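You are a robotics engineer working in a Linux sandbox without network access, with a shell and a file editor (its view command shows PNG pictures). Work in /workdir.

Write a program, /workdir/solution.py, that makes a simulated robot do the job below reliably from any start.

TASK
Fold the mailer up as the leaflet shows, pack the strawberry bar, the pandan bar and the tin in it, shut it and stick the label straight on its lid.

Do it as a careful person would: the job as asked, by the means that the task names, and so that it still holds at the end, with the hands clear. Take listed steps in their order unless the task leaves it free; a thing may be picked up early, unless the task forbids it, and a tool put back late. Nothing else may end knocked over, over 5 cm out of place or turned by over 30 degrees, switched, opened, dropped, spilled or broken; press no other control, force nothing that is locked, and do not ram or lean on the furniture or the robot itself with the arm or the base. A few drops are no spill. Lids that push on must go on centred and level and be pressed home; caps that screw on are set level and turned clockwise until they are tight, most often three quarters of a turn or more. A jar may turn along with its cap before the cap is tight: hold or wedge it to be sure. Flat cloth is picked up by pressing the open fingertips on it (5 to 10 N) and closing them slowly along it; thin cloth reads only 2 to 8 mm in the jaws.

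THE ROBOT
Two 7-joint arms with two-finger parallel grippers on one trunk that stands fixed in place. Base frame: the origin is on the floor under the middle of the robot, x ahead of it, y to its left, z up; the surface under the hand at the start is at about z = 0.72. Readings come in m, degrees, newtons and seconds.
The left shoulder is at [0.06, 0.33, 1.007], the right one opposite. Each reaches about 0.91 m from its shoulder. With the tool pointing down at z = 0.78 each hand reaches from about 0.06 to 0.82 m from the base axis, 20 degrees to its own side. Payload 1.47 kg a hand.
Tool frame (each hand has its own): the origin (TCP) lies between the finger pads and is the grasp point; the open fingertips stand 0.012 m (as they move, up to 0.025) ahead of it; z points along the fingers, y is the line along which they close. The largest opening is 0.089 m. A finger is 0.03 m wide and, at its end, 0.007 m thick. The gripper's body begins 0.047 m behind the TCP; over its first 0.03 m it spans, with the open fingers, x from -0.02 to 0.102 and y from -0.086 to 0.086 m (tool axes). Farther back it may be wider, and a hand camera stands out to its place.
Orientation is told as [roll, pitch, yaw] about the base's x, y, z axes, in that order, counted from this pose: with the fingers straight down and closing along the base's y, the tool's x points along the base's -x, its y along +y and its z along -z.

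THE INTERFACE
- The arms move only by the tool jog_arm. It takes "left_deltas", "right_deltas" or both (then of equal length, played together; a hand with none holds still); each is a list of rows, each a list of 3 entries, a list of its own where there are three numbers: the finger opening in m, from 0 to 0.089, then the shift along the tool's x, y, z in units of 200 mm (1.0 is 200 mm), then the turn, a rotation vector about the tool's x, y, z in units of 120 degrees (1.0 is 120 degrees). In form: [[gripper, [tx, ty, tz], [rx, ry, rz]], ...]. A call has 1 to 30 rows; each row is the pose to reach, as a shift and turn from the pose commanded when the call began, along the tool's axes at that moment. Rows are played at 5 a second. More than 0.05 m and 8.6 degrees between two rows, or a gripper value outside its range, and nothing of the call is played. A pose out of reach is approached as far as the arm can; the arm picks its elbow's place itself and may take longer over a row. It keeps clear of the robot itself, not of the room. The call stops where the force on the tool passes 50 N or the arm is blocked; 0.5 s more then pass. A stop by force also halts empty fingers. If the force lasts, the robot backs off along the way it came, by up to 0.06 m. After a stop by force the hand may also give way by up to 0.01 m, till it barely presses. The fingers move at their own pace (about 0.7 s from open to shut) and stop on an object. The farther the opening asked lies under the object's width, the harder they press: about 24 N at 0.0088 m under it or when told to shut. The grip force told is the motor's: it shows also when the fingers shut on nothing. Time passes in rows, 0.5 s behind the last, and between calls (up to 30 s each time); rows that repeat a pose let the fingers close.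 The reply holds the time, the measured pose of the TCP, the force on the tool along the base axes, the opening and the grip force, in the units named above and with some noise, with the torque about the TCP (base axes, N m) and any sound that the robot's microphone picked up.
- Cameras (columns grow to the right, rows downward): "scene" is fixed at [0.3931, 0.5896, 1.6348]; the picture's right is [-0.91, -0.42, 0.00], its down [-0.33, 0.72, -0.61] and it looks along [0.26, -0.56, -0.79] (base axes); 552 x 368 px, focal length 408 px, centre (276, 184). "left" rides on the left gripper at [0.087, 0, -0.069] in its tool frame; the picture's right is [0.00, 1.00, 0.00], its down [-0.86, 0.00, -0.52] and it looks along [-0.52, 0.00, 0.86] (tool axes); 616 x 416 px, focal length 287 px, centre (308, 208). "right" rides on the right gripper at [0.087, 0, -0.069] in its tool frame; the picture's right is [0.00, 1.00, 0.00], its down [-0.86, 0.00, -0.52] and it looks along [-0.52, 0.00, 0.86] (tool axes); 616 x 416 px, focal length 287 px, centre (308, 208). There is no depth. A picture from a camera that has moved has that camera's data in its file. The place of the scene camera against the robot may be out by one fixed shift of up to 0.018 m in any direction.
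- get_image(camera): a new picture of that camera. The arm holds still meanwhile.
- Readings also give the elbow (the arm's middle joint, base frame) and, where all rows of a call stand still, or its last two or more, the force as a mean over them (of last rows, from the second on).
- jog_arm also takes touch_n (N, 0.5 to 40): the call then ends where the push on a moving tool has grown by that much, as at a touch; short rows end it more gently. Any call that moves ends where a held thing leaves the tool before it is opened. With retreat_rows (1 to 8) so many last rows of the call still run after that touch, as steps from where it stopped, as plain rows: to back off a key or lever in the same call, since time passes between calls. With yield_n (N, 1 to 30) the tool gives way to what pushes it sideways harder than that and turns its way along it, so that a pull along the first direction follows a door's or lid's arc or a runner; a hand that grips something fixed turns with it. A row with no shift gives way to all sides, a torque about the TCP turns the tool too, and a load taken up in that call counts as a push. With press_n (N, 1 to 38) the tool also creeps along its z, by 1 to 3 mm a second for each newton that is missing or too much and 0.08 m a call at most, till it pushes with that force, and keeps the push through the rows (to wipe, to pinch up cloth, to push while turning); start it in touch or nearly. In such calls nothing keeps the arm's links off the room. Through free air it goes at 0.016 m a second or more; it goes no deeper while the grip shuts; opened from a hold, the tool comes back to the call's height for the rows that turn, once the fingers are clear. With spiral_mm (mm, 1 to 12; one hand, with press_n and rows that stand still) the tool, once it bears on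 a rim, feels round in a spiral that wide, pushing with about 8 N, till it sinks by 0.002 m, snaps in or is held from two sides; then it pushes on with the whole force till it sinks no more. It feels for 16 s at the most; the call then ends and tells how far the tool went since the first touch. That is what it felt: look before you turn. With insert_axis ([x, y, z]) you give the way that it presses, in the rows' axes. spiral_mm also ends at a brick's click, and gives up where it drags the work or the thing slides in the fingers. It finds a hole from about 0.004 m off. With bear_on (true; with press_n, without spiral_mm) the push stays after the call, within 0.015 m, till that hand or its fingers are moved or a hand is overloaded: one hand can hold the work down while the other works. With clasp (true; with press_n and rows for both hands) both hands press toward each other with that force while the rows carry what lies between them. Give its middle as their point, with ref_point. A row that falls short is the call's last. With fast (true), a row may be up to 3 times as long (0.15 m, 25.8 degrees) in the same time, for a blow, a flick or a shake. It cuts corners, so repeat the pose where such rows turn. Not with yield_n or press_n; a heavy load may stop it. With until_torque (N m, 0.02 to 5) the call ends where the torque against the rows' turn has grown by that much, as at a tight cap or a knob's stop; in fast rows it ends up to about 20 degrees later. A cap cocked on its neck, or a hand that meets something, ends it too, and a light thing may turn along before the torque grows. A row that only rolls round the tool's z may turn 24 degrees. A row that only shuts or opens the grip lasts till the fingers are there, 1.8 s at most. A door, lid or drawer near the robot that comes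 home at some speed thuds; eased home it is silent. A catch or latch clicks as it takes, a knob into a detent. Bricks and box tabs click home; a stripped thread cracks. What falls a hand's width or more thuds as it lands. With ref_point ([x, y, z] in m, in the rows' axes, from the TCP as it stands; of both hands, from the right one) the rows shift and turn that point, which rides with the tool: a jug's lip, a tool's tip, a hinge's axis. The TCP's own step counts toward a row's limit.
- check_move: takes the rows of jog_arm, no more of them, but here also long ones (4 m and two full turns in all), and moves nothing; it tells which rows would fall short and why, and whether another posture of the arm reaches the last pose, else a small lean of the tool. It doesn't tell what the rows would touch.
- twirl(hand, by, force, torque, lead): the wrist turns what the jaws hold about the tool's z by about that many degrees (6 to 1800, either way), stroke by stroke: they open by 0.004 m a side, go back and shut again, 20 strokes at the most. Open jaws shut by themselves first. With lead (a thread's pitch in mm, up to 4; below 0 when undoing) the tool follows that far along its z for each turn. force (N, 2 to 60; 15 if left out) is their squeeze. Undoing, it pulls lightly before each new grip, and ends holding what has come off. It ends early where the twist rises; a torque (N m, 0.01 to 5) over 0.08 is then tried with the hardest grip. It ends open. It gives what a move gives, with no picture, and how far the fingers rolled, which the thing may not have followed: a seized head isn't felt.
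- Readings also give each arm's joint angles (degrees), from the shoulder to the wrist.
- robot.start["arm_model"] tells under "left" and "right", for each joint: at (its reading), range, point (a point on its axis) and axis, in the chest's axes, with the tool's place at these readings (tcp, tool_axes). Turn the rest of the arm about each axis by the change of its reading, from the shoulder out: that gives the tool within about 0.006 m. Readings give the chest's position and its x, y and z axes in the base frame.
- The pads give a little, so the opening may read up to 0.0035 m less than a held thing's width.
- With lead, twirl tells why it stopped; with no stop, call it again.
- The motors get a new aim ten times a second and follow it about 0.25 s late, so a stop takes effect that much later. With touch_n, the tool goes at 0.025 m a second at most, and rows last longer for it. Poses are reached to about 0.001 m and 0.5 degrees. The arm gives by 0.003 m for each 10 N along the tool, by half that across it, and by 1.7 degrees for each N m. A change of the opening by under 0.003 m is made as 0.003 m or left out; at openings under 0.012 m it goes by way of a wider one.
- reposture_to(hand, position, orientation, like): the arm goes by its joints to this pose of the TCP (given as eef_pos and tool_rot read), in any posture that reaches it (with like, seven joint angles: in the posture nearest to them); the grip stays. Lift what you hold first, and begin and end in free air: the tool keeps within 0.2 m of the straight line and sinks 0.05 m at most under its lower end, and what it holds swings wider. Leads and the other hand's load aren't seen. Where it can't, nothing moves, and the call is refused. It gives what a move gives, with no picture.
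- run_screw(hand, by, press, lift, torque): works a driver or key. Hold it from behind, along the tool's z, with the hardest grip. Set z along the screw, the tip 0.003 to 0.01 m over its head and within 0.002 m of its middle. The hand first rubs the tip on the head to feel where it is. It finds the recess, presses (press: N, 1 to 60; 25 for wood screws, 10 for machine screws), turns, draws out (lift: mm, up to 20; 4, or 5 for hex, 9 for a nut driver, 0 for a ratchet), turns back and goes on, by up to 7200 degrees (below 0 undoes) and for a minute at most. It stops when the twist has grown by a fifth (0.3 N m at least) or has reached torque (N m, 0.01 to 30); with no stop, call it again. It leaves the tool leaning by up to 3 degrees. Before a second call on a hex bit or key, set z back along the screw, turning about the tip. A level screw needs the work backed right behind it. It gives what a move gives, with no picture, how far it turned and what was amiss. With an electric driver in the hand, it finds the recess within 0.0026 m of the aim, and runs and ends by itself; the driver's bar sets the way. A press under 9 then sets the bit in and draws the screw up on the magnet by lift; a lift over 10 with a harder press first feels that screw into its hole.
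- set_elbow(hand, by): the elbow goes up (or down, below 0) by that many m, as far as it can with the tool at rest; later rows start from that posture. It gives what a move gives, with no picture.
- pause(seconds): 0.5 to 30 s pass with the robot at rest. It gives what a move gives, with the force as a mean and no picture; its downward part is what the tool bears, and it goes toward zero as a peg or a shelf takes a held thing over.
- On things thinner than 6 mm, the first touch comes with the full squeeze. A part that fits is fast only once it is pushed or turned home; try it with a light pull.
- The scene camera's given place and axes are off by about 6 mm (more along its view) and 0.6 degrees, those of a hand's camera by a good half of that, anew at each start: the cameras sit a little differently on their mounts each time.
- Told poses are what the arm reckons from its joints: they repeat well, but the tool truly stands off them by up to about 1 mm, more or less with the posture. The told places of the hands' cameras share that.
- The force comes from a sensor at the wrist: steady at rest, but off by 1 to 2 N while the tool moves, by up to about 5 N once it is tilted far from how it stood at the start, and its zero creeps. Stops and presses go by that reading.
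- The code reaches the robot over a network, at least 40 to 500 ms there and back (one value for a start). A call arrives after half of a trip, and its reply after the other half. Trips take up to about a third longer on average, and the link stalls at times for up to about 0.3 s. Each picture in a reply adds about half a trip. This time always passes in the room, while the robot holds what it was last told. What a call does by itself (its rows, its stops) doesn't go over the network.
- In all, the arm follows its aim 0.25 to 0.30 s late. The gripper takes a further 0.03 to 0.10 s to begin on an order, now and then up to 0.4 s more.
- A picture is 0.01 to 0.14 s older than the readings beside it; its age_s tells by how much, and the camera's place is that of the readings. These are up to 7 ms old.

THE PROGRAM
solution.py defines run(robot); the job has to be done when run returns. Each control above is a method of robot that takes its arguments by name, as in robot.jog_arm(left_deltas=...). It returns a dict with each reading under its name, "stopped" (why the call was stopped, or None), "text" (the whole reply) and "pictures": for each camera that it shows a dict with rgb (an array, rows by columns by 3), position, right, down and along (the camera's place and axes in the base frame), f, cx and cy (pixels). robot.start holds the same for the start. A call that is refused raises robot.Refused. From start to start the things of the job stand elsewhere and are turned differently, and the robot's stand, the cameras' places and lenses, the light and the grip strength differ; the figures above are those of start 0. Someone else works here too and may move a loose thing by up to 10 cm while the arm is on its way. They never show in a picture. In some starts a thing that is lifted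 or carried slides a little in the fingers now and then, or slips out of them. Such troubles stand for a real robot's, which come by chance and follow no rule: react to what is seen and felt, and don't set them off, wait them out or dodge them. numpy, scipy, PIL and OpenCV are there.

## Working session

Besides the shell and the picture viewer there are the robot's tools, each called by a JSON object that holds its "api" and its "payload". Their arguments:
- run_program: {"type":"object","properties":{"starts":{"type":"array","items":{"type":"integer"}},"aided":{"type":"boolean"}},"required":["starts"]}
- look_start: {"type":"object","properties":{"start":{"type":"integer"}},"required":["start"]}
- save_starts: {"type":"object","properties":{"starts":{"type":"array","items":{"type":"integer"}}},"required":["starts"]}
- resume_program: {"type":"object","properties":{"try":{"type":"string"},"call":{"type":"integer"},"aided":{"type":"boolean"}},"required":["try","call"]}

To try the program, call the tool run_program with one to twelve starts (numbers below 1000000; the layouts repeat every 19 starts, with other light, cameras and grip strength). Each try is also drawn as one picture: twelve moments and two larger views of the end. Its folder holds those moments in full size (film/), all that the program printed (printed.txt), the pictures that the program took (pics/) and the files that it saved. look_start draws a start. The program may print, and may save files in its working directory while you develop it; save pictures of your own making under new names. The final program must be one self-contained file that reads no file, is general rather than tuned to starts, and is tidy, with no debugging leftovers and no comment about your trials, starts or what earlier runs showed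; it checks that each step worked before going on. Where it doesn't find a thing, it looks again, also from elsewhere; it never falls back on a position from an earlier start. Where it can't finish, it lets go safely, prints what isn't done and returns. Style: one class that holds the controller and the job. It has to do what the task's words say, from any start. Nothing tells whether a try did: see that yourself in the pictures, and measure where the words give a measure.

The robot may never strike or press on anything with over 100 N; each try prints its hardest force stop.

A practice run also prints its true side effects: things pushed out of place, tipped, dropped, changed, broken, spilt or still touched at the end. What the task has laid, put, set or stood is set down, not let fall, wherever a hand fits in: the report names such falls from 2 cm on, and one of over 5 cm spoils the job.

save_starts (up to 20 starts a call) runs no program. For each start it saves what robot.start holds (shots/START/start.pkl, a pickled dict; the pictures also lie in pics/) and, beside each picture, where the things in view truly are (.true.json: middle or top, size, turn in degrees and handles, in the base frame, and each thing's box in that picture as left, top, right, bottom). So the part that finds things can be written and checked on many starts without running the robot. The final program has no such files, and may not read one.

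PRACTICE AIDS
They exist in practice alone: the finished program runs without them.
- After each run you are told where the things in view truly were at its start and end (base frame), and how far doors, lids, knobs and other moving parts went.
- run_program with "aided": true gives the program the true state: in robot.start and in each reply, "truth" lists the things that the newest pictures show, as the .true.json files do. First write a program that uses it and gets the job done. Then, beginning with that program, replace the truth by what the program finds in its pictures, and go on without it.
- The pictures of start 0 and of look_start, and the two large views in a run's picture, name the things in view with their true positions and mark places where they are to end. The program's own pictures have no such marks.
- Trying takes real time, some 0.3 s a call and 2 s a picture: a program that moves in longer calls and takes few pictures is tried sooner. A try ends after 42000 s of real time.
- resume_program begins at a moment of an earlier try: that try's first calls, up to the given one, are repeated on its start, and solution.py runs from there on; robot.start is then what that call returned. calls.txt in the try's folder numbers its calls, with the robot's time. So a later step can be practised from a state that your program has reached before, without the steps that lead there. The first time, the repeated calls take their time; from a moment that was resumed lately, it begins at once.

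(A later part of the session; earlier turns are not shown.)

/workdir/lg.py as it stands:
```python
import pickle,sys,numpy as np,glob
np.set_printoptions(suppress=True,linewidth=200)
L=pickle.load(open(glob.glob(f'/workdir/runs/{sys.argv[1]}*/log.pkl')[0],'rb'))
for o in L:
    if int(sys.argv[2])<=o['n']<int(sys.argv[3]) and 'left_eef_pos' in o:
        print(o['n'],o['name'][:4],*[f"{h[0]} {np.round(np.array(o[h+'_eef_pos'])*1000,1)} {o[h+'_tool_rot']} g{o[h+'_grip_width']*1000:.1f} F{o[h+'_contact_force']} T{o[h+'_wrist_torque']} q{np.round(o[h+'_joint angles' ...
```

```bash
cd /workdir && cat pack.py
```

```text
    # ---- packing

    def glimpses(self, *ways):
        """The right camera's pictures from those viewpoints that its arm can take."""
        for how in ways:
            if self.posture('right', [viewpoint(*how)])[1] is not None:
                yield self.peer('right', *how)

    def in_mailer(self, place):
        return within(place, self.place, PANELS['floor'][3])

    def foot(self, place):
        """The height of what a thing lies on."""
        return 3 if self.in_mailer(place) else 6 * within(place, self.board, BOARD)

    def spot(self, item, view, near, reach):
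        """Where a thing lies in a view, as (x, y, yaw); None if it is not seen."""
        solid = ITEMS[item].solid
        shape = cv2.convexHull(solid[:, :2].astype(np.float32))[:, 0]
        view.maps['tin'] *= 1 - silhouette(view, self.mailer())
        place, score = search([view], item, ground_points(near, reach, 3, self.table + 20), [shape], [grown(shape, 12)],
                              [0] if solid is TIN else range(0, 180, 6))
        height = self.table + self.foot(place)
        place, support = refine([view], item, lambda v, _: placed([solid], v, height), place, (8, 8, 8), (12, 8, 5, 4))
        self.report_item(item, place, score, support)
        return place if self.in_mailer(place) and score > 0.4 or score + support > 1.15 else None

    def spot_rim(self, view):
        """Where the tin lies in the mailer, or None: it is as brown as the card, and is told by its rim."""
        points = ground_points(self.place, 110, 1, self.table + 28)
        score = ring_score(view, points, 25)[45:-45, 45:-45]
        self.S(f'ring {score.max():.2f}')
        return points[45:-45, 45:-45].reshape(-1, 3)[score.argmax()] if score.max() > 0.47 else None

    def packed_at(self, item):
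        """How far to the left of the mailer's middle a thing lies in it; None if it is not seen there."""
        self.set_frame(self.place)
        for view in self.glimpses(((0, 0, 0), 430, 180, 8, 0), ((0, 0, 0), 430, 160, 4, -12)):
            place, _, support = measure_mailer([view], self.place, self.folds, {}, self.table)
            if support > 0.7:
                self.place = place
                self.set_frame(place)
            place = self.spot_rim(view) if item == 'tin' else self.spot(item, view, self.place, 90)
            if place is not None and self.in_mailer(place):
                return (place - self.place)[:2] @ self.axes[:2, 1]
        return None

    def find(self, item, attempt):
        """Look for a thing on the board and then, from several sides, between it and the mailer."""
        self.set_frame((0, 0, 0))
        for part, camera in ((0, 165), (0.5, -100), (0.5, -140), (1, -60), (0, -110)):
            middle = self.board + part * (self.place - self.board)
            for view in self.glimpses(((*middle[:2], 0), 430, camera - 10 * attempt, 0, -8)):
                place = self.spot(item, view, middle, 250)
                if place is not None and not self.in_mailer(place):
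                    return place
        raise RuntimeError(f'the {item} is not in sight')

    def take(self, item, attempt):
        """Find a thing, look again from just over it until it lies where it was expected, and pick it up."""
        hand, thing = 'right', ITEMS[item]
        place, grip = self.find(item, attempt), None
        for _ in range(5):
            if place is None or self.in_mailer(place):
                break
            yaws = self.board[2] + np.arange(0, 360, 90) if thing.solid is TIN else place[2] + np.array([0, 180])
            grips = [self.grip_for(thing, (*place[:2], yaw)) for yaw in yaws]
            for option in grips:
                if grip and np.linalg.norm(option[0] - grip[0]) < 15 and option[1][:, 0] @ grip[1][:, 0] > 0.95:
                    self.pick_up(item, option, 10 if attempt % 2 else 24)
                    return option
            self.keep_clear_of(placed([thing.solid], place, 0))
            grip = min(grips, key=self.awkwardness)
            self.approach(hand, [grip], 290)
            self.move(hand, opened(up(grip, 70), thing.width + 24), step=35)
            place = self.spot(item, self.snap(hand), place, 150)
        raise RuntimeError(f'the {item} is not where it was seen')

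    def keep_clear_of(self, solids):
        """Move the mailer off from a thing that lies too near it for the hand."""
        if clearance(self.place[None], 1, solids[0], [PICKING_ROOM])[0] < -8:
            self.loose = solids
            try:
                self.make_room('pack', 1)
            finally:
                self.loose = []
            self.park('left')
            self.set_frame((0, 0, 0))

    def awkwardness(self, grip):
        """How ill a grip suits the right arm's joints, and its camera by the mailer and the table's cluttered back."""
        camera = grip[0] + grip[1] @ [112, 0, -90]
        ease = self.posture('right', [self.overhead('right', grip, 290), grip])[0]
        room = clearance(self.place[None], 1, [camera], [(-60, 80, -150, 150)])[0]
        return max(camera[0] - self.edge - 400, 0) + 3 * max(30 - room, 0) + 3 * max(8 - ease, 0) - 0.3 * ease

    def grip_for(self, thing, place):
        """The right hand on a thing, leaning toward the shoulder where that lies far out."""
        tcp, axes, width = grip = grip_on(thing, place, self.foot(place))
        short = self.overreach('right', up(grip, 70)) / WRIST
        tips = tcp + finger_reach(width) * axes[:, 2] + 12 * np.linalg.norm(short) * Z
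        return pose(tips, turn(np.cross(Z, short), np.degrees(1)) @ axes, width)

    def pick_up(self, item, grip, spare):
        hand, width = 'right', grip[2]
        self.move(hand, opened(up(grip, 70), width + spare), opened(up(grip, 36), width + spare))
        if self.touch(hand, opened(grip, width + spare), force=8, step=5):
            raise RuntimeError(f'something is in the way of the fingers at the {item}')
        for opening in (width + 4, width - 3):
            self.move(hand, opened(grip, opening), settle=3)
        self.S('grip', hand)
        self.move(hand, opened(up(grip, 30), width - 3), step=10, carrying=True, settle=3)
        self.S('lifted', hand)
        self.check_grip(item)

    def holds(self, item):
        return -2 < self.opening('right') - ITEMS[item].width < 6

    def check_grip(self, item):
        if not self.holds(item):
            raise RuntimeError(f'the {item} is not in the hand')

    def slip(self, item, grip):
        """How a bar has shifted (x, z) and tipped in the fingers, seen against the grip that took it."""
        thing, view, hand = ITEMS[item], self.snap('right'), self.measured('right')

        def model(values, _):
            solid = (thing.solid - grip[0]) @ turn(Y, values[2]).T + [values[0], 0, values[1]]
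            return [solid @ grip[1] @ hand[1].T + hand[0]]

        view.known[:] = np.abs(np.arange(view.known.shape[1]) - view.centre[0]) < 0.1 * view.focal
        values, _ = refine([view], item, model, (0, 0, 0), (2.5, 4, 6), (36, 20, 8, 4))
        self.report_slip(item, grip, values, _, view)
        return values

    def put(self, item, way):
        """Bring a held thing in over the side wall, allowing for how it sits in the fingers, and set it down."""
        hand, thing = 'right', ITEMS[item]
        self.set_frame(self.place)
        down = opened(grip_on(thing, (thing.x, way * BAR_SET, 0), 3), thing.width - 3)
        gate = shifted(down, [-12, -220 - way * BAR_SET, 88])
        self.approach(hand, [gate, up(down, 88), down])
        self.move(hand, gate, carrying=True, settle=1)
        self.check_grip(item)
        if thing.solid is BAR:
            x, z, tip = self.slip(item, grip_on(thing, (0, 0, 0), 0))
            if max(abs(x), abs(z), abs(tip)) > 14:
                raise RuntimeError(f'the {item} has slid in the fingers')
            level = turn(Y, -max(tip, -3))
            down = down[0] - level @ [x, 0, min(z, 2)], level @ down[1], down[2]
        self.move(hand, shifted(down, [-4, -170, 88]), shifted(down, [-4, 0, 88]), up(down, 72), up(down, 24), step=24,
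                  carrying=True, settle=1)
        self.S('low', hand)
        at = self.touch(hand, up(down, thing.lowest), force=6, step=3) or self.aimed(hand)
        self.S(f'down {at[0][2] - down[0][2]:.1f}', hand)
        self.move(hand, opened(up(at, 0.5), thing.width + 6), settle=2)
        if way:
            self.push_astride(way)
        self.back_out()

    def back_out(self):
        here = self.aimed('right')
        self.move('right', shifted(here, -70 * here[1][:, 2]), shifted(here, [-30, 0, 60] - 70 * here[1][:, 2]), step=20)

    def push_astride(self, way):
        """With the fingers still astride a bar, push it to its side wall; the hand rolls to clear that wall."""
        opening = WAFER.width + 6
        path = [pose([-2, way * (BAR_SET + part * (BAR_HOME - BAR_SET) - WAFER.width / 2 - 2 * (part == 0)), 13],
                     tool(180, -7, -way * 31 * part ** 0.7), opening, (0, -way * opening / 2, 0))
                for part in np.linspace(0, 1, 7)]
        self.move('right', *path, step=8, angle=5, settle=2)
        self.S('pushed', 'right')
        self.move('right', shifted(path[-1], [0, -2 * way, 3]))

    def push_home(self, y, way):
        """Push a bar that lies short of its side wall on with closed fingertips."""
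        start, end = (pose([-4, at - way * WAFER.width / 2, 12], tool(180, -7), 0, (0, way * 7, 0))
                      for at in (y - 4 * way, way * BAR_HOME))
        self.approach('right', [shifted(start, [-30, 0, 130]), start])
        self.move('right', shifted(start, [-30, 0, 130]), up(start, 80), up(start, 25))
        if self.touch('right', start, force=6):
            raise RuntimeError('there is no room for the fingers beside the bar')
        self.move('right', end, step=8, settle=2)
        self.move('right', shifted(end, [0, -3 * way, 0]))
        self.back_out()

    def put_back(self, grip):
        """Set the held thing down again where it was taken."""
        hand, held = 'right', opened(grip, grip[2] - 3)
        self.set_frame((0, 0, 0))
        self.approach(hand, [held])
        self.move(hand, up(held, 40), step=30)
        self.move(hand, opened(self.touch(hand, up(held, -4), force=5) or held, grip[2] + 20), settle=2)

    def pack(self, item, attempt):
        """The bars go along the side walls and the tin between them."""
        way = 0 if item == 'tin' else -sum(self.bar_sides.values()) or 1
        self.park('left')
        y = self.packed_at(item) if attempt else None
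        if y is None:
            grip = self.take(item, attempt)
            try:
                self.put(item, way)
            except RuntimeError:
                if self.holds(item) and self.aim['right'][2] < grip[2]:
                    self.put_back(grip)
                raise
            y = self.packed_at(item)
        if y is None:
            self.look()
            raise RuntimeError(f'the {item} is not in the mailer')
        if way and not self.bar_sides:
            way = np.sign(y)
        if way and way * y < BAR_HOME - 7:
            self.push_home(y, way)
            raise RuntimeError(f'the {item} was not in its place')
        self.bar_sides[item] = way

    # ---- shutting

    def fold_wing(self, side):
        self.set_frame(self.place, side)
        near, far = self.near, self.far
        peak = 156 if self.folds.get(near + ' wing', 0) < 70 else 163

        def sweep(angle):
            lean = [np.interp(angle, *np.array(WING_SWEEP).T[[0, i]]) for i in (1, 2)]
            point = panel_point({'back': 90, 'left wing': angle}, 'left wing', (198, 134, 0))
            return against(point, compass(angle), tool(90, *lean))

        path = [sweep(angle) for angle in np.r_[-22:peak - 10:15, peak]]
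        start = shifted(path[0], [0, 25, 60])
        grip = pose(on_lid(0, 'tuck', 22, -35, 0, 1.5), tool(-90, 0, -25))
        self.approach(near, [start, *path[::4], path[-1]])
        self.approach(far, [grip])
        self.move(far, opened(up(grip, 70), 60), opened(grip, 60), step=25)
        self.move(far, grip, settle=2)
        self.move(near, start, path[0], step=30)
        self.move(near, *path[1:5], step=10)
        self.move(near, *path[5:-1], step=10)
        self.move(near, path[-1], step=5, settle=25)
        self.S('peak')
        self.move(near, *path[-2:4:-1], shifted(path[5], [0, 50, 50]), step=15)
        self.let_go_tuck()

    def let_go_tuck(self):
        here = opened(self.aimed(self.far), 50)
        self.move(self.far, here, settle=1)
        self.move(self.far, shifted(here, -75 * here[1][:, 2]))

    def steady_box(self):
        """The near hand bears on its side wall, clear of the wing's way."""
        pin = pose([0, 101.5, 74.5], tool(90, 0, 28))
        self.approach(self.near, [pin])
        self.move(self.near, shifted(pin, [0, 30, 60]), up(pin, 8), step=45)
        self.hold_down(self.near, pin, 24)

    def crease_tuck(self):
        far = self.far
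        bend = [pose(on_lid(0, 'tuck', 44, -56, tuck, 1.5), turn(Y, -tuck) @ tool(-90, 0, -80)) for tuck in range(0, 97, 12)]
        start = opened(shifted(bend[0], [0, -60, 10]), 56)
        self.steady_box()
        self.approach(far, [start, *bend[::4]])
        self.move(far, start, opened(bend[0], 56), step=25)
        self.move(far, bend[0], settle=2)
        self.move(far, *bend[1:], step=12, settle=15)
        self.S('tuck 96', far)
        self.move(far, *bend[-2:4:-1], step=12)
        self.let_go_tuck()
        self.S('tuck rest', far)

    def astride(self, lid, tuck, reach, tilt, opening=None):
        """The front finger's tip on the tuck flap and, unless an opening is given, the other's on the lid."""
        axes = tool(-90, -tilt)
        front = on_lid(lid, 'tuck', reach, -10, tuck)
        if opening is None:
            normal = np.array([cos(lid), 0, sin(lid)])
            opening = (on_lid(lid, 'lid', 0) - front) @ normal / cos(lid - tilt)
        thick = np.interp(lid + tuck - tilt, (80, 100), (6.5, 0))
        return pose(front, axes, opening, (0, opening / 2 + thick, 0))

    def tuck_in(self):
        far = self.far
        bend = [self.astride(0, tuck, np.interp(tuck, (57, 112), (50, 44)), 0, 80) for tuck in (30, *range(46, 113, 11))]
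        swing = [self.astride(lid, 114, 42, 0.45 * lid) for lid in range(0, 63, 6)]
        self.approach(far, [bend[0], bend[-1], swing[-1]])
        self.move(far, up(bend[0], 30), bend[0], step=30)
        self.move(far, *bend[1:5], step=6)
        self.move(far, *bend[5:], step=6)
        self.S('112', far)
        self.move(far, *(self.astride(0, 113, 43, 0, g) for g in (70, 60, 50)), swing[0], step=6)
        self.move(far, *swing[1:4], step=8)
        self.move(far, *swing[4:7], step=8)
        self.move(far, *swing[7:], step=8)
        self.S('60', far)

        def pressing(lid, opening):
            return pose(on_lid(lid, 'lid', 74, -10), tool(-90, np.interp(lid, (60, 90), (-27, -8))), opening, (0, -opening / 2, 0))

        self.move(far, pressing(65, 52), pressing(69, 60), pressing(73, 68), step=4)
        self.S('73', far)
        self.move(far, pressing(80, 72), pressing(86, 72), step=4)
        self.S('86', far)
        self.move(far, pressing(90, 72), step=2, settle=10)
        self.S('90', far)
        self.move(far, up(pressing(90, 72), 30), shifted(pressing(90, 72), [0, -80, 120]))

    def shut_lid(self):
        self.set_frame(self.place, -1)
        self.crease_tuck()
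        self.tuck_in()
        self.let_up(self.near)

    def press_lid(self):
        """Press the lid home, and feel that it has come down level with the walls."""
        self.set_frame(self.place, -1)
        hand, top = self.far, pose([-40, -10, 77], tool(-90))
        self.approach(hand, [top])
        self.move(hand, up(top, 30), step=45, settle=2)
        for force in (10, 18, 26):
            self.touch(hand, up(top, -8), force=force, step=3)
            height = self.actual(hand)[0][2] - top[0][2]
            self.S(f'pressed {height:.1f}', hand)
            self.move(hand, up(top, 30))
            if height < 0:
                return
        raise RuntimeError('the lid does not go down')

    # ---- label

    def peel_label(self, attempt):
        """Scoop up the label's free left corner, pinch it and peel the rest off the feeder."""
        hand = 'left'
        at = lambda *how, **more: up(on_label(*how, **more), FEEDER_HEIGHT + 0.6)
        self.park('right')
        self.set_frame((0, 0, 0))
        for distance in (300 + 100 * attempt, 300):
            before = self.label
            self.label = self.find_label([self.peer(hand, (*before[:2], FEEDER_HEIGHT), distance, 200, -5)], before, 200)
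            if np.linalg.norm((self.label - before)[:2]) < 30 and not attempt:
                break
        self.set_frame(self.label)
        under = shifted(at(30), [-17, 0, -17])
        self.approach(hand, [under, at(0), at(0, roll=25)])
        self.move(hand, shifted(under, [-25, 0, 70]), shifted(under, [-20, 0, 0]), step=40)
        self.move(hand, under, shifted(at(30), [-11, 0, -6]), at(30), step=6)
        self.move(hand, at(20), at(10), at(0), settle=2)
        rep(self,'pinch',0)
        self.move(hand, at(0, roll=25), up(at(0, roll=25), 6), step=4, angle=5, carrying=True, settle=1)
        self.move(hand, shifted(at(0, roll=25), [-10, 5, 40]), shifted(at(0, roll=10), [-30, 0, 130]), step=15, carrying=True, settle=3)
        rep(self,'up',0)

    def label_error(self):
        """How the label lies on the lid against its mark: the shift and the turn that would put it there."""
        self.set_frame(self.place)
        for view in self.glimpses(((0, LABEL_Y, 77), 300, -90, 8, -20), ((0, LABEL_Y, 77), 340, -70, 16, -14)):
            view.known *= 1 - cv2.dilate(silhouette(view, finger_solids(self.measured('left'))), np.ones((19, 19)))
            with suppress(RuntimeError):
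                seen = self.find_label([view], self.place, 60, 'no card', [grown(LABEL, 8)])
                return LABEL_Y * Y - self.axes.T @ ((seen - self.place) * [1, 1, 0]), self.place[2] - seen[2]
        raise RuntimeError('the label is not on the lid')

    def drape_label(self, shift, spin):
        """Bring the label over the lid, take an easy posture there and lower it, far edge first."""
        hand = 'left'

        def at(roll, *by):
            tcp, axes, opening = shifted(on_label(0, roll), by)
            return turn(Z, spin) @ tcp + shift + 77.5 * Z, turn(Z, spin) @ axes, opening

        way = [at(10, 22, -22, 130), at(10, 22, -22, 90), at(10, 20, -20, 50), at(10, 6, -6, 12), at(0, 0, 0, 1)]
        for _ in range(3):
            self.follow(hand, way[0], step=30, angle=5, carrying=True)
            self.repose(hand, self.to_base(way[0]), self.posture(hand, way)[1])
            if (self.follow(hand, *way[:2], step=15, carrying=True, settle=3)
                    and self.follow(hand, *way[2:], step=8, carrying=True, settle=2)):
                return
        raise RuntimeError('the left arm cannot bring the label to the lid')

    def lay_label(self):
        """Drape the label on the lid, and lay it anew where it has come to lie off its mark."""
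        shift, spin = LABEL_Y * Y, 0.
        self.set_frame(self.place)
        for _ in range(3):
            self.drape_label(shift, spin)
            rep(self,'laid',0)
            off, askew = self.label_error()
            if np.linalg.norm(off) < 6 and abs(askew) < 2.5:
                break
            shift, spin = LABEL_Y * Y + turn(Z, askew) @ (shift + off - LABEL_Y * Y), spin + askew
        self.leave_label()

    def leave_label(self):
        """The right hand pins the label while the left one draws its finger out from under it."""
        pin, held = pose([30, LABEL_Y - 33, 78], tool(-90, 8, -20)), self.aimed('left')
        self.move('right', up(pin, 12), step=45)
        self.hold_down('right', pin, 10)
        self.move('left', *(shifted(opened(held, g), g / 2 * held[1][:, 1]) for g in (10, 20, 30)), settle=2)
        held = self.aimed('left')
        self.move('left', shifted(held, [-14, 0, 5]), shifted(held, [-30, 0, 9]), step=5)
        self.move('left', shifted(held, [-60, 30, 100]))
        self.let_up('right')
        self.park('left')
        rep(self,'free',0)

    def press_label(self):
        hand = 'right'
        for x, y in ((0, 0), (0, -1), (1, -1), (1, 0), (1, 1), (0, 1), (-1, -1), (-1, 0), (-1, 1)):
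            spot = pose([30.7 * x, LABEL_Y + 33.3 * y, 77], tool(-90))
            self.move(hand, up(spot, 14), up(spot, 3), step=15)
            self.move(hand, up(self.touch(hand, up(spot, -10), force=6, step=2) or spot, -2.5), settle=2)
            self.move(hand, up(spot, 14), step=15)
        rep(self,'dabbed',0)
```

```bash
cd /workdir && ls runs | tail -20; ls runs/085_start312; cut -c1-260 runs/085_start312/trace.txt | head -40
```

```text
076_start94
076_start95
076_start96
076_start98
080_start105
080_start232
080_start88
080_start91
080_start93
080_start94
081_start93
082_start93
083_start93
084_start93
085_start304
085_start305
085_start306
085_start307
085_start312
085_start318
calls.txt
film
film.png
log.pkl
look_123.pkl
look_148.pkl
look_193.pkl
look_234.pkl
look_275.pkl
look_302.pkl
look_317.pkl
look_350.pkl
look_404.pkl
look_419.pkl
look_449.pkl
look_503.pkl
look_518.pkl
look_605.pkl
look_620.pkl
look_643.pkl
look_665.pkl
look_69.pkl
look_702.pkl
look_98.pkl
pics
printed.txt
solution.py
state_back.pkl
state_front.pkl
state_label.pkl
state_pack.pkl
state_shut.pkl
state_side.pkl
state_side2.pkl
state_survey.pkl
trace.txt
== survey @0 t=0
45 survey 0.92 0.96 [415.1  61.7  -0.3   4.   -2.4  -0.5   0.1  -0.2   0.   -2.2   1.2  -4.6
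  -0.1  -0.2  -0.2]
45 edge 233 board [ 550. -308.  170.] 0.75
45 label [550.2 341.7   1.8] 0.74 0.69 err [ 1.2 -0.3 -0.2]
== back @45 t=74
45 room back 1 [415.  62.  -0.] -> [402.  46.  12.] cost 0.9
60 dragged: F 7.0 2.8 13.2 g 0/21 |  | 405 50 2 -81.0 t0
look@69 s0.94 err [ 0.7 -0.8 -0.4] 
69 room back 1 [405.  49.  10.] -> [405.  49.  10.] cost 0.1
81 edge [-1.  -0.4  0.7]: F 8.9 6.1 3.3 g 89/0 | 
83 scooped: F 5.6 3.6 0.1 g 89/0 | 
86 back up: F 1.3 0.8 -0.4 g 89/1 | back=85 Lw=3 lid=8
look@98 s0.91 err [ 0.4  0.1 -0.1] back=33(33)
98 room back 1 [403.  49.  10.] -> [403.  49.  10.] cost 0.1
111 166: F 3.0 2.8 11.3 g 0/22 | back=161 Lbe=-74 lid=1 Rbe=-74 | 3 -2 1 -81.0 t0
look@123 s0.93 err [ 0.4  0.3 -0.2] back=97(97) lid=2(1) tuck=-2(0) Lbe=-38(-38) Rbe=-43(-38)
== front @123 t=245
123 room front -1 [407.  48.   9.] -> [450.  46.   4.] cost 1.3
139 dragged: F -8.6 1.1 18.0 g 0/18 | Lbe=-38 Rbe=-38 | 442 47 2 -85.0 t0
look@148 s0.94 err [-0.  -0.3 -0.2] 
148 room front -1 [445.  47.   5.] -> [445.  47.   5.] cost 0.5
176 edge [ 4. -0.  1.]: F -9.6 -3.6 2.9 g 89/1 | back=94 Lw=1 | 2 -3 1 -83.0 t0
178 scooped: F -0.6 -0.1 0.9 g 89/1 |  | 2 -3 1 -83.0 t0
180 front up: F -0.1 -0.3 -0.2 g 22/0 |  | 2 -3 1 -83.0 t0
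look@193 s0.93 err [ 0.6  0.2 -0.3] front=-1(0)
193 room front -1 [447.  48.   7.] -> [447.  48.   7.] cost 0.6
217 edge [ 0.1 -0.   1. ]: F -9.4 -4.3 2.3 g 89/0 | 
219 scooped: F -0.0 -0.5 0.2 g 89/0 | 
221 front up: F 0.4 -0.2 -0.2 g 22/0 | 
look@234 s0.94 err [ 0.9 -0.1  0.2] front=-1(0)
234 room front -1 [447.  49.   7.] -> [447.  49.   7.] cost 0.7
258 edge [ 2.3 -0.   0.9]: F -9.3 -4.0 2.0 g 89/0 |  | 1 -3 1 -82.0 t0
260 scooped: F -4.8 0.7 -0.6 g 89/0 | front=5 | 1 -3 1 -82.0 t0
262 front up: F -2.6 -0.5 1.1 g 23/1 | front=87 | 1 -3 1 -82.0 t0
look@275 s0.94 err [0.7 0.1 0.4] front=34(34)
275 room front -1 [448.  50.   8.] -> [448.  50.   8.] cost 0.8
290 166: F -0.6 -0.5 9.3 g 0/21 | front=160 Lfe=-68 Rfe=-68 | 7 -1 1 -80.0 t0
look@302 s0.95 err [0.6 0.2 0.3] front=93(93) Lfe=-32(-33) Rfe=-33(-33)
== side @302 t=590
```

```bash
cd /workdir && python3 lg.py 085_start312 160 181 | cut -c1-220; echo; python3 lg.py 085_start312 250 263 | cut -c1-220; grep -h -A2 -E "^[0-9]+ edge \[" runs/08[05]*/trace.txt | grep -B2 "front up" | cut -c1-150
```

```text
160 jog_ l [422.5  79.5 745.7] [-26.6, -3.4, 4.7] g0.0 F[3.5, -4.1, 28.8] T[-0.39, 0.31, 0.07] q[ 125  -64 -112  139  -89   30  -96] r [353.4 -10.3 735. ] [-2.6, 0.1, 88.8] g88.8 F[0.3, 0.6, -0.1] T[-0.09, 0.05, 0.01] q[
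161 jog_ l [422.5  79.5 745.7] [-26.5, -3.3, 4.7] g0.0 F[2.1, -1.9, 29.5] T[-0.36, 0.33, 0.05] q[ 125  -64 -112  139  -88   30  -97] r [353.4 -10.3 735. ] [-2.6, 0.1, 88.8] g88.8 F[0.0, 0.4, -0.1] T[-0.06, 0.01, 0.0] q[ 
162 jog_ l [422.5  79.5 745.7] [-26.5, -3.3, 4.7] g0.0 F[2.1, -2.0, 29.5] T[-0.36, 0.34, 0.06] q[ 125  -64 -112  139  -88   30  -97] r [358.6  -9.8 734.6] [-2.4, 0.0, 88.8] g88.8 F[-0.5, 1.2, 1.9] T[-0.05, 0.15, -0.05] q
163 jog_ l [422.5  79.5 745.7] [-26.5, -3.3, 4.7] g0.0 F[2.2, -2.1, 29.4] T[-0.37, 0.34, 0.06] q[ 125  -64 -112  139  -88   30  -97] r [359.1 -10.  734.4] [-2.3, 0.0, 88.8] g88.8 F[-1.5, 0.8, 2.8] T[-0.03, 0.16, -0.03] q
164 jog_ l [422.5  79.5 745.7] [-26.5, -3.3, 4.7] g0.0 F[2.2, -2.1, 29.4] T[-0.36, 0.33, 0.04] q[ 125  -64 -112  139  -88   30  -97] r [360.4 -10.9 734.7] [-2.3, 0.1, 88.9] g88.8 F[-2.7, 0.4, 1.5] T[-0.04, 0.11, 0.03] q[
165 jog_ l [422.5  79.5 745.7] [-26.5, -3.3, 4.7] g0.0 F[2.1, -2.0, 29.4] T[-0.36, 0.32, 0.04] q[ 125  -64 -112  139  -88   30  -97] r [360.4 -10.9 734.6] [-2.3, 0.0, 88.9] g88.8 F[-2.6, 0.6, 2.8] T[0.0, 0.2, 0.03] q[ 49
166 jog_ l [422.5  79.5 745.7] [-26.5, -3.3, 4.7] g0.0 F[2.2, -2.1, 29.4] T[-0.36, 0.33, 0.05] q[ 125  -64 -112  139  -88   30  -97] r [360.5 -10.9 734.6] [-2.3, 0.1, 89.0] g88.8 F[-4.4, 1.1, 1.6] T[0.03, 0.13, 0.02] q[ 
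167 jog_ l [422.5  79.5 745.7] [-26.5, -3.4, 4.7] g0.0 F[2.3, -2.1, 29.3] T[-0.37, 0.34, 0.04] q[ 125  -64 -112  139  -88   30  -97] r [360.7 -10.9 734.5] [-2.1, 0.1, 89.1] g88.8 F[-7.5, 3.0, 1.6] T[0.01, 0.17, -0.01] q[
168 jog_ l [422.5  79.5 745.7] [-26.5, -3.4, 4.7] g0.0 F[2.3, -2.2, 29.3] T[-0.36, 0.34, 0.06] q[ 125  -64 -112  139  -88   30  -97] r [360.7 -10.9 734.5] [-2.1, 0.1, 89.1] g88.8 F[-7.3, 3.0, 1.8] T[0.0, 0.19, -0.01] q[ 
169 jog_ l [422.5  79.5 745.7] [-26.5, -3.4, 4.7] g0.0 F[2.4, -2.2, 29.2] T[-0.39, 0.33, 0.06] q[ 125  -64 -112  139  -88   30  -97] r [360.8 -10.9 734.4] [-2.1, 0.0, 89.1] g88.8 F[-8.4, 3.9, 1.8] T[0.04, 0.22, -0.04] q[
170 jog_ l [422.9  80.5 745.6] [-26.4, -3.4, 4.8] g0.0 F[2.3, -0.2, 29.9] T[-0.35, 0.33, 0.07] q[ 125  -64 -112  139  -88   30  -97] r [362.6 -12.3 734.2] [-2.1, 0.0, 89.0] g89.2 F[-7.2, 3.0, 1.9] T[0.01, 0.19, -0.01] q[
171 jog_ l [422.9  80.5 745.6] [-26.4, -3.4, 4.8] g0.0 F[2.2, -0.1, 29.9] T[-0.35, 0.32, 0.06] q[ 125  -64 -112  139  -88   30  -97] r [362.7 -12.3 734.2] [-2.0, 0.0, 89.1] g89.2 F[-8.7, 3.9, 2.0] T[0.03, 0.2, -0.04] q[ 
172 jog_ l [422.9  80.5 745.6] [-26.4, -3.4, 4.8] g0.0 F[2.3, -0.2, 29.8] T[-0.35, 0.31, 0.06] q[ 125  -64 -112  139  -88   30  -97] r [362.8 -12.4 734.2] [-2.0, 0.0, 89.1] g89.2 F[-8.7, 3.9, 1.9] T[0.02, 0.19, -0.04] q[
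173 jog_ l [423.   80.5 745.6] [-26.4, -3.4, 4.8] g0.0 F[2.5, -0.2, 29.8] T[-0.35, 0.33, 0.05] q[ 125  -64 -112  139  -88   30  -97] r [362.9 -12.4 734.1] [-1.9, 0.0, 89.2] g89.2 F[-9.4, 3.6, 4.3] T[0.01, 0.28, -0.03] q[
174 jog_ l [423.2  81.1 745.6] [-26.3, -3.4, 4.9] g0.0 F[2.9, 1.0, 30.2] T[-0.32, 0.33, 0.05] q[ 125  -64 -112  139  -88   30  -97] r [364.8 -13.5 734.4] [-2.0, 0.2, 89.2] g89.2 F[-9.3, 2.4, 1.5] T[-0.02, 0.18, 0.05] q[ 
175 jog_ l [423.2  81.  745.6] [-26.3, -3.4, 4.8] g0.0 F[2.9, 1.0, 30.2] T[-0.31, 0.33, 0.03] q[ 125  -64 -112  139  -88   30  -97] r [364.9 -13.6 734.3] [-1.9, 0.1, 89.3] g89.2 F[-9.0, 1.7, 2.9] T[0.0, 0.26, 0.07] q[ 48
176 jog_ l [423.2  81.  745.6] [-26.3, -3.4, 4.8] g0.0 F[3.0, 0.9, 30.2] T[-0.31, 0.32, 0.03] q[ 125  -64 -112  139  -88   30  -97] r [364.9 -13.6 734.3] [-1.9, 0.1, 89.3] g89.2 F[-9.9, 2.8, 2.9] T[0.02, 0.25, 0.04] q[ 4
177 jog_ l [423.3  81.  745.6] [-26.3, -3.4, 4.8] g0.0 F[2.7, 1.3, 30.3] T[-0.3, 0.32, 0.02] q[ 125  -64 -112  139  -88   30  -97] r [364.9 -13.5 738.4] [-2.8, -13.8, 89.7] g88.8 F[-4.2, -1.1, -0.1] T[-0.09, 0.07, 0.12] 
178 jog_ l [423.3  81.  745.6] [-26.3, -3.4, 4.7] g0.0 F[2.6, 1.2, 30.5] T[-0.3, 0.33, 0.02] q[ 125  -64 -112  139  -88   30  -97] r [366.9  -0.3 742.7] [-5.3, -13.9, 105.2] g88.8 F[-0.6, 0.1, 0.9] T[-0.05, 0.09, -0.02] 
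179 jog_ l [423.3  81.  745.6] [-26.3, -3.4, 4.7] g0.0 F[3.1, 0.7, 30.0] T[-0.29, 0.31, 0.02] q[ 125  -64 -112  139  -88   30  -97] r [372.8  -1.5 773.9] [-10.2, -11.9, 104.1] g88.8 F[-0.1, 0.1, 0.1] T[-0.03, 0.0, -0.02]
180 jog_ l [423.2  81.  745.6] [-26.3, -3.4, 4.7] g0.0 F[2.5, 1.2, 30.6] T[-0.3, 0.32, 0.02] q[ 125  -64 -112  139  -88   30  -97] r [394.8  -4.5 812.9] [-14.4, -7.7, 96.6] g21.6 F[-0.1, 0.3, -0.2] T[-0.03, -0.01, -0.02]

250 jog_ l [423.3  80.9 745.6] [-26.4, -3.2, 6.8] g0.0 F[1.5, -1.6, 31.0] T[-0.38, 0.37, 0.05] q[ 127  -61 -113  139  -88   27  -94] r [364.4 -12.1 734.7] [-2.5, 0.0, 91.3] g88.8 F[-1.1, 2.1, 1.6] T[-0.09, 0.14, -0.06] q
251 jog_ l [423.3  80.9 745.6] [-26.4, -3.2, 6.8] g0.0 F[1.5, -1.6, 31.0] T[-0.37, 0.37, 0.04] q[ 127  -61 -113  139  -88   27  -94] r [364.8 -12.4 734.4] [-2.3, 0.0, 91.3] g88.8 F[-2.2, 1.8, 3.2] T[-0.07, 0.26, -0.01] q
252 jog_ l [423.3  80.9 745.6] [-26.4, -3.2, 6.8] g0.0 F[1.7, -1.7, 30.9] T[-0.37, 0.38, 0.02] q[ 127  -61 -113  139  -88   27  -94] r [364.9 -12.5 734.4] [-2.2, 0.1, 91.4] g88.8 F[-3.8, 2.1, 1.8] T[-0.04, 0.16, -0.03] q
253 jog_ l [423.3  80.9 745.6] [-26.4, -3.2, 6.8] g0.0 F[1.7, -1.7, 30.8] T[-0.38, 0.38, 0.03] q[ 127  -61 -113  139  -88   27  -94] r [365.1 -12.4 734.3] [-2.1, 0.1, 91.5] g88.8 F[-5.4, 2.0, 2.0] T[0.01, 0.24, 0.0] q[ 4
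254 jog_ l [423.4  80.9 745.6] [-26.4, -3.2, 6.8] g0.0 F[1.8, -1.7, 30.7] T[-0.38, 0.37, 0.03] q[ 127  -61 -113  139  -88   27  -94] r [365.3 -12.7 734.2] [-2.0, 0.1, 91.6] g88.8 F[-8.2, 3.4, 1.1] T[-0.01, 0.17, -0.03] q
255 jog_ l [423.4  80.9 745.6] [-26.4, -3.2, 6.8] g0.0 F[1.8, -1.8, 30.7] T[-0.38, 0.37, 0.04] q[ 127  -61 -113  139  -88   27  -94] r [365.3 -12.9 734.2] [-2.0, 0.0, 91.6] g88.8 F[-6.8, 2.8, 2.7] T[0.02, 0.26, -0.03] q[
256 jog_ l [423.4  80.9 745.6] [-26.4, -3.2, 6.8] g0.0 F[1.8, -1.8, 30.6] T[-0.38, 0.36, 0.05] q[ 127  -61 -113  139  -88   27  -93] r [365.2 -12.9 734.2] [-1.9, 0.0, 91.7] g89.2 F[-8.6, 3.4, 3.0] T[-0.01, 0.3, -0.01] q[
257 jog_ l [423.8  82.  745.4] [-26.3, -3.3, 6.9] g0.0 F[2.7, 0.0, 31.0] T[-0.34, 0.36, 0.05] q[ 127  -61 -113  140  -88   27  -93] r [367.4 -13.9 734.1] [-2.0, 0.2, 91.6] g89.2 F[-7.6, 2.1, 1.7] T[-0.01, 0.2, 0.01] q[ 4
258 jog_ l [423.8  82.  745.4] [-26.3, -3.3, 6.9] g0.0 F[2.8, -0.2, 30.8] T[-0.34, 0.36, 0.05] q[ 127  -61 -113  139  -88   27  -93] r [367.6 -13.9 734. ] [-1.9, 0.2, 91.8] g89.2 F[-9.7, 2.8, 2.0] T[-0.02, 0.22, 0.01] q[
259 jog_ l [423.9  82.  745.4] [-26.2, -3.2, 6.9] g0.0 F[3.3, -0.8, 29.9] T[-0.36, 0.35, 0.05] q[ 127  -61 -113  140  -88   27  -94] r [367.7 -15.4 738.1] [-2.7, -13.7, 92.0] g88.8 F[-4.7, -1.6, -0.5] T[-0.09, 0.09, 0.16
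260 jog_ l [423.9  82.  745.4] [-26.2, -3.3, 6.9] g0.0 F[2.6, 0.3, 31.2] T[-0.35, 0.36, 0.03] q[ 127  -61 -113  140  -88   27  -94] r [365.5  -3.8 739.5] [-4.5, -13.5, 107.3] g88.8 F[-4.7, -1.3, -0.6] T[-0.12, 0.07, -0.0
261 jog_ l [423.9  82.  745.4] [-26.2, -3.3, 6.9] g0.0 F[2.7, 0.4, 31.2] T[-0.35, 0.35, 0.02] q[ 127  -61 -113  140  -88   27  -94] r [371.9  -4.3 770.6] [-9.8, -11.7, 105.9] g88.8 F[-3.8, -1.5, -1.9] T[0.01, 0.08, -0.04
262 jog_ l [423.9  82.  745.4] [-26.2, -3.3, 6.9] g0.0 F[2.5, 0.0, 31.0] T[-0.35, 0.34, 0.05] q[ 127  -61 -113  140  -88   27  -94] r [399.4  -4.6 813.5] [-14.2, -7.7, 98.9] g22.7 F[-2.6, 0.2, 1.1] T[-0.06, 0.16, -0.04] 
162 edge [-0.1  0.   0.4]: F -9.4 -5.1 2.7 g 89/1 | back=91
164 scooped: F -5.4 1.4 0.3 g 89/0 | front=5
166 front up: F -2.8 -1.6 -1.1 g 23/1 | front=88
--
169 edge [-0.   0.   0.2]: F -8.6 -4.4 1.8 g 89/1 | back=92
171 scooped: F -4.4 0.2 -0.7 g 89/0 | front=5
173 front up: F -2.7 -0.5 -1.1 g 23/1 | front=87
--
169 edge [ 0.4 -0.  -0. ]: F -8.5 -4.9 1.9 g 89/1 | back=91
171 scooped: F -5.1 1.7 -0.1 g 89/0 | front=5 Lw=1
173 front up: F -2.6 0.9 0.2 g 22/1 | front=88
--
174 edge [ 1.8 -0.   0.3]: F -8.4 -4.7 1.6 g 89/0 | back=91
176 scooped: F -6.4 0.7 -0.5 g 89/0 | front=5
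178 front up: F -2.9 -2.2 -1.1 g 23/2 | front=87
--
169 edge [-1.1  0.  -0.4]: F -9.1 -6.0 2.0 g 89/1 | back=91
171 scooped: F -4.1 0.4 -1.6 g 89/0 | front=6
173 front up: F -2.9 -1.6 -0.8 g 22/2 | front=88
--
145 edge [ 0.2 -0.   0.6]: F -10.8 -4.0 3.9 g 89/0 | back=93
147 scooped: F -6.1 1.2 -1.0 g 89/0 | front=5
149 front up: F -3.0 0.3 -0.2 g 23/2 | front=88
--
163 edge [-0.5  0.   0.8]: F -9.5 -4.1 1.6 g 89/1 | back=89
165 scooped: F -5.0 0.7 -0.2 g 89/0 | front=5
167 front up: F -3.3 -0.6 0.1 g 22/2 | front=88
--
174 edge [ 1.  -0.   0.7]: F -10.0 -3.8 3.1 g 89/1 | back=94
176 scooped: F -7.5 1.3 1.6 g 89/1 | front=5
178 front up: F -3.0 -0.8 -0.6 g 22/1 | front=87
--
172 edge [ 2.9 -0.   0.7]: F -9.9 -4.1 2.0 g 89/0 | back=88 | 1 -4 1 -93.0 t0
174 scooped: F -4.4 1.7 -1.4 g 89/0 | front=5 | 1 -4 1 -93.0 t0
176 front up: F -2.8 -1.2 -0.5 g 22/1 | front=86 | 1 -4 1 -93.0 t0
--
150 edge [ 2.7 -0.   0.1]: F -9.6 -2.3 2.1 g 89/1 | back=95 Lbe=-36 | 2 -4 1 -82.0 t0
152 scooped: F -4.8 1.8 0.3 g 89/0 | front=6 | 2 -4 1 -82.0 t0
154 front up: F -2.7 -0.9 2.6 g 22/1 | front=86 | 2 -4 1 -82.0 t0
--
176 edge [ 4. -0.  1.]: F -9.6 -3.6 2.9 g 89/1 | back=94 Lw=1 | 2 -3 1 -83.0 t0
178 scooped: F -0.6 -0.1 0.9 g 89/1 |  | 2 -3 1 -83.0 t0
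180 front up: F -0.1 -0.3 -0.2 g 22/0 |  | 2 -3 1 -83.0 t0
--
217 edge [ 0.1 -0.   1. ]: F -9.4 -4.3 2.3 g 89/0 | 
219 scooped: F -0.0 -0.5 0.2 g 89/0 | 
221 front up: F 0.4 -0.2 -0.2 g 22/0 | 
--
258 edge [ 2.3 -0.   0.9]: F -9.3 -4.0 2.0 g 89/0 |  | 1 -3 1 -82.0 t0
260 scooped: F -4.8 0.7 -0.6 g 89/0 | front=5 | 1 -3 1 -82.0 t0
262 front up: F -2.6 -0.5 1.1 g 23/1 | front=87 | 1 -3 1 -82.0 t0
--
210 edge [-1.  0. -0.]: F -9.4 -3.9 2.6 g 89/2 | back=80
212 scooped: F -6.6 0.5 -0.8 g 89/1 | front=6
214 front up: F -3.1 -1.7 -0.4 g 23/2 | front=90
```

```bash
cd /workdir && python3 lg.py 085_start318 638 660 left | cut -c1-300; grep -n "label\|laid\|== " runs/085_start318/trace.txt | tail -20 | cut -c1-200; cat runs/085_start318/printed.txt | tail; sed -n 640,660p runs/085_start318/calls.txt | cut -c1-300
```

```text
638 repo l [ 678.7  423.8 1049.6] [50.6, -7.7, -97.4] g0.0 F[-0.2, -0.3, 1.5] T[0.06, 0.14, 0.06] q[-52   5  43 117  54  18  30]
639 jog_ l [659.1 423.1 816.5] [50.7, -7.6, -97.4] g29.9 F[-0.4, -0.4, 1.6] T[0.06, 0.12, 0.07] q[-43  33  36 113 128   9 -59]
640 jog_ l [695.3 424.6 833.1] [50.6, -7.7, -97.4] g29.9 F[-0.3, 0.1, 1.2] T[0.02, 0.11, 0.02] q[-43  38  40 105 119   2 -51]
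641 jog_ l [684.5 425.2 822.3] [50.6, -7.6, -97.7] g0.4 F[-4.3, 1.5, 4.9] T[0.02, 0.14, -0.24] q[-42  36  37 107 122   5 -54]
642 jog_ l [685.5 411.7 834.7] [46.3, 16.8, -97.4] g0.4 F[-2.9, -0.4, 1.1] T[-0.02, 0.11, 0.15] q[  8  31 -14 104 159   3 -84]
643 jog_ l [656.6 417.9 955.7] [48.9, 2.2, -97.4] g0.4 F[-0.5, -0.1, 1.4] T[0.02, 0.11, 0.04] q[-61  27  65 106 131 -16 -66]
644 jog_ l [605.5 306.9 955.7] [49.1, 2.2, -99.8] g0.4 F[-0.5, 0.0, 1.5] T[0.0, 0.11, 0.02] q[-49   7  58 122 138  -8 -54]
645 jog_ l [575.  240.4 956.6] [48.8, 1.6, -101.8] g0.4 F[-0.6, 0.0, 1.3] T[0.03, 0.06, 0.04] q[ -4   1  16 122 170  -8 -81]
646 jog_ l [575.  240.3 956.6] [48.8, 1.6, -101.8] g0.4 F[-0.4, -0.3, 1.3] T[0.06, 0.08, 0.06] q[ -4   1  16 122 170  -8 -81]
647 jog_ l [513.2 107.3 956.1] [49.0, 1.8, -104.5] g0.4 F[-0.1, 0.3, 1.6] T[0.02, 0.13, 0.01] q[-56 -17  92 128 142 -10 -26]
648 jog_ l [452.  -27.5 955.9] [48.8, 2.2, -107.0] g0.4 F[-0.3, -0.1, 1.3] T[0.04, 0.1, 0.03] q[-63 -25 116 115 147 -21 -18]
649 jog_ l [451.3 -26.9 915.6] [48.7, 2.2, -107.0] g0.4 F[-0.5, -0.2, 1.6] T[0.06, 0.11, 0.05] q[-64 -31 116 118 149 -15 -15]
650 jog_ l [433.5   2.1 823. ] [50.4, -7.3, -107.4] g0.4 F[-0.5, -0.4, 1.2] T[0.16, 0.11, 0.03] q[-55 -47 110 134 159  12  -4]
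651 repo l [433.6   2.1 823.3] [50.5, -7.3, -107.3] g0.4 F[-1.2, -0.5, 2.4] T[0.23, 0.06, 0.1] q[-55 -47 110 134 159  12  -4]
652 paus l [433.6   2.1 823.3] [50.5, -7.3, -107.4] g0.4 F[-0.6, -0.5, 1.9] T[0.19, 0.08, 0.05] q[-55 -47 110 134 159  12  -4]
654 jog_ l [433.6   2.1 823.2] [50.4, -7.3, -107.3] g0.4 F[-0.9, -0.5, 2.0] T[0.21, 0.08, 0.08] q[-55 -47 110 134 159  12  -4]
655 jog_ l [433.8   2.1 822.9] [50.4, -7.1, -107.3] g0.4 F[-0.1, -0.1, 1.1] T[0.08, 0.13, -0.04] q[-56 -47 110 134 159  12  -4]
656 jog_ l [433.7   2.1 822.5] [50.3, -7.1, -107.3] g0.4 F[-0.7, -0.3, -0.5] T[0.13, 0.17, 0.07] q[-56 -47 111 134 158  12  -3]
657 jog_ l [443.3   1.4 835.5] [50.8, -7.8, -107.4] g30.2 F[-0.5, -0.2, 1.5] T[0.08, 0.09, 0.06] q[-56 -46 109 133 157  12  -4]
658 jog_ l [412.9   5.3 844.3] [50.8, -7.9, -107.4] g30.2 F[-0.3, -0.2, 1.4] T[0.06, 0.11, 0.05] q[-47 -46 105 137 156  10   0]
659 jog_ l [388.1  39.9 935. ] [50.7, -7.8, -107.4] g30.2 F[-0.4, 0.2, 1.4] T[0.04, 0.1, 0.03] q[-19 -31  77 143 144  -4  -1]
1:== survey @0 t=0
5:44 label [733.  386.5   1.9] 0.77 0.87 err [-0.   0.5  0.9]
6:== back @44 t=66
20:== front @146 t=285
34:== side @252 t=517
52:== side2 @347 t=706
70:== pack @444 t=897
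98:== shut @531 t=1065
115:== label @631 t=1306
116:636 label [732.8 385.5   1.9] 0.76 0.82 err [-0.2 -0.5  0.9]
121:650 lab laid g 0.4 lab [  2 -21  86] 89 t2: F -0.4 -0.5 1.2 g 0/21 | 
122:653 label [475.9 -45.3  -8.4] 0.64 0.83 err [1.9 0.7 0.6]
125:703 label [475.2 -45.   -8.2] 0.77 0.87 err [ 1.2 -0.   0.8]
str [ 2 53 12] 0 t0; pan [  6 -51  12] 0 t0; tin [-8  1 15] 3 t0
  !645 left hand out of reach, approached as far as the arm can: row 11 (row 11: joint 5 at its end (1 is at the shoulder); short 
  !645 refused left it found no way there; nothing moved
  !646 left hand out of reach, approached as far as the arm can: row 1 (row 1: the arm can't take that pose from this posture; sho
  !648 refused left it found no way there; nothing moved
lab dabbed g 30.2 lab [  2 -20  76] 89 t2: F -0.1 -0.2 1.4 g 30/0 | 
640 1331.5 s jog_arm
641 1333.2 s jog_arm
642 1335.4 s jog_arm
643 1339.1 s jog_arm
644 1343.3 s jog_arm
645 1346.4 s jog_arm
646 1347.5 s jog_arm
647 1354.2 s jog_arm
648 1358.8 s jog_arm
649 1361.1 s jog_arm
650 1365.2 s jog_arm
651 1368.5 s reposture_to
652 1369.6 s pause
653 1369.7 s get_image
654 1371.3 s jog_arm
655 1372.8 s jog_arm
656 1374.0 s jog_arm
657 1375.7 s jog_arm
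658 1377.7 s jog_arm
659 1379.2 s jog_arm
660 1380.2 s jog_arm
```

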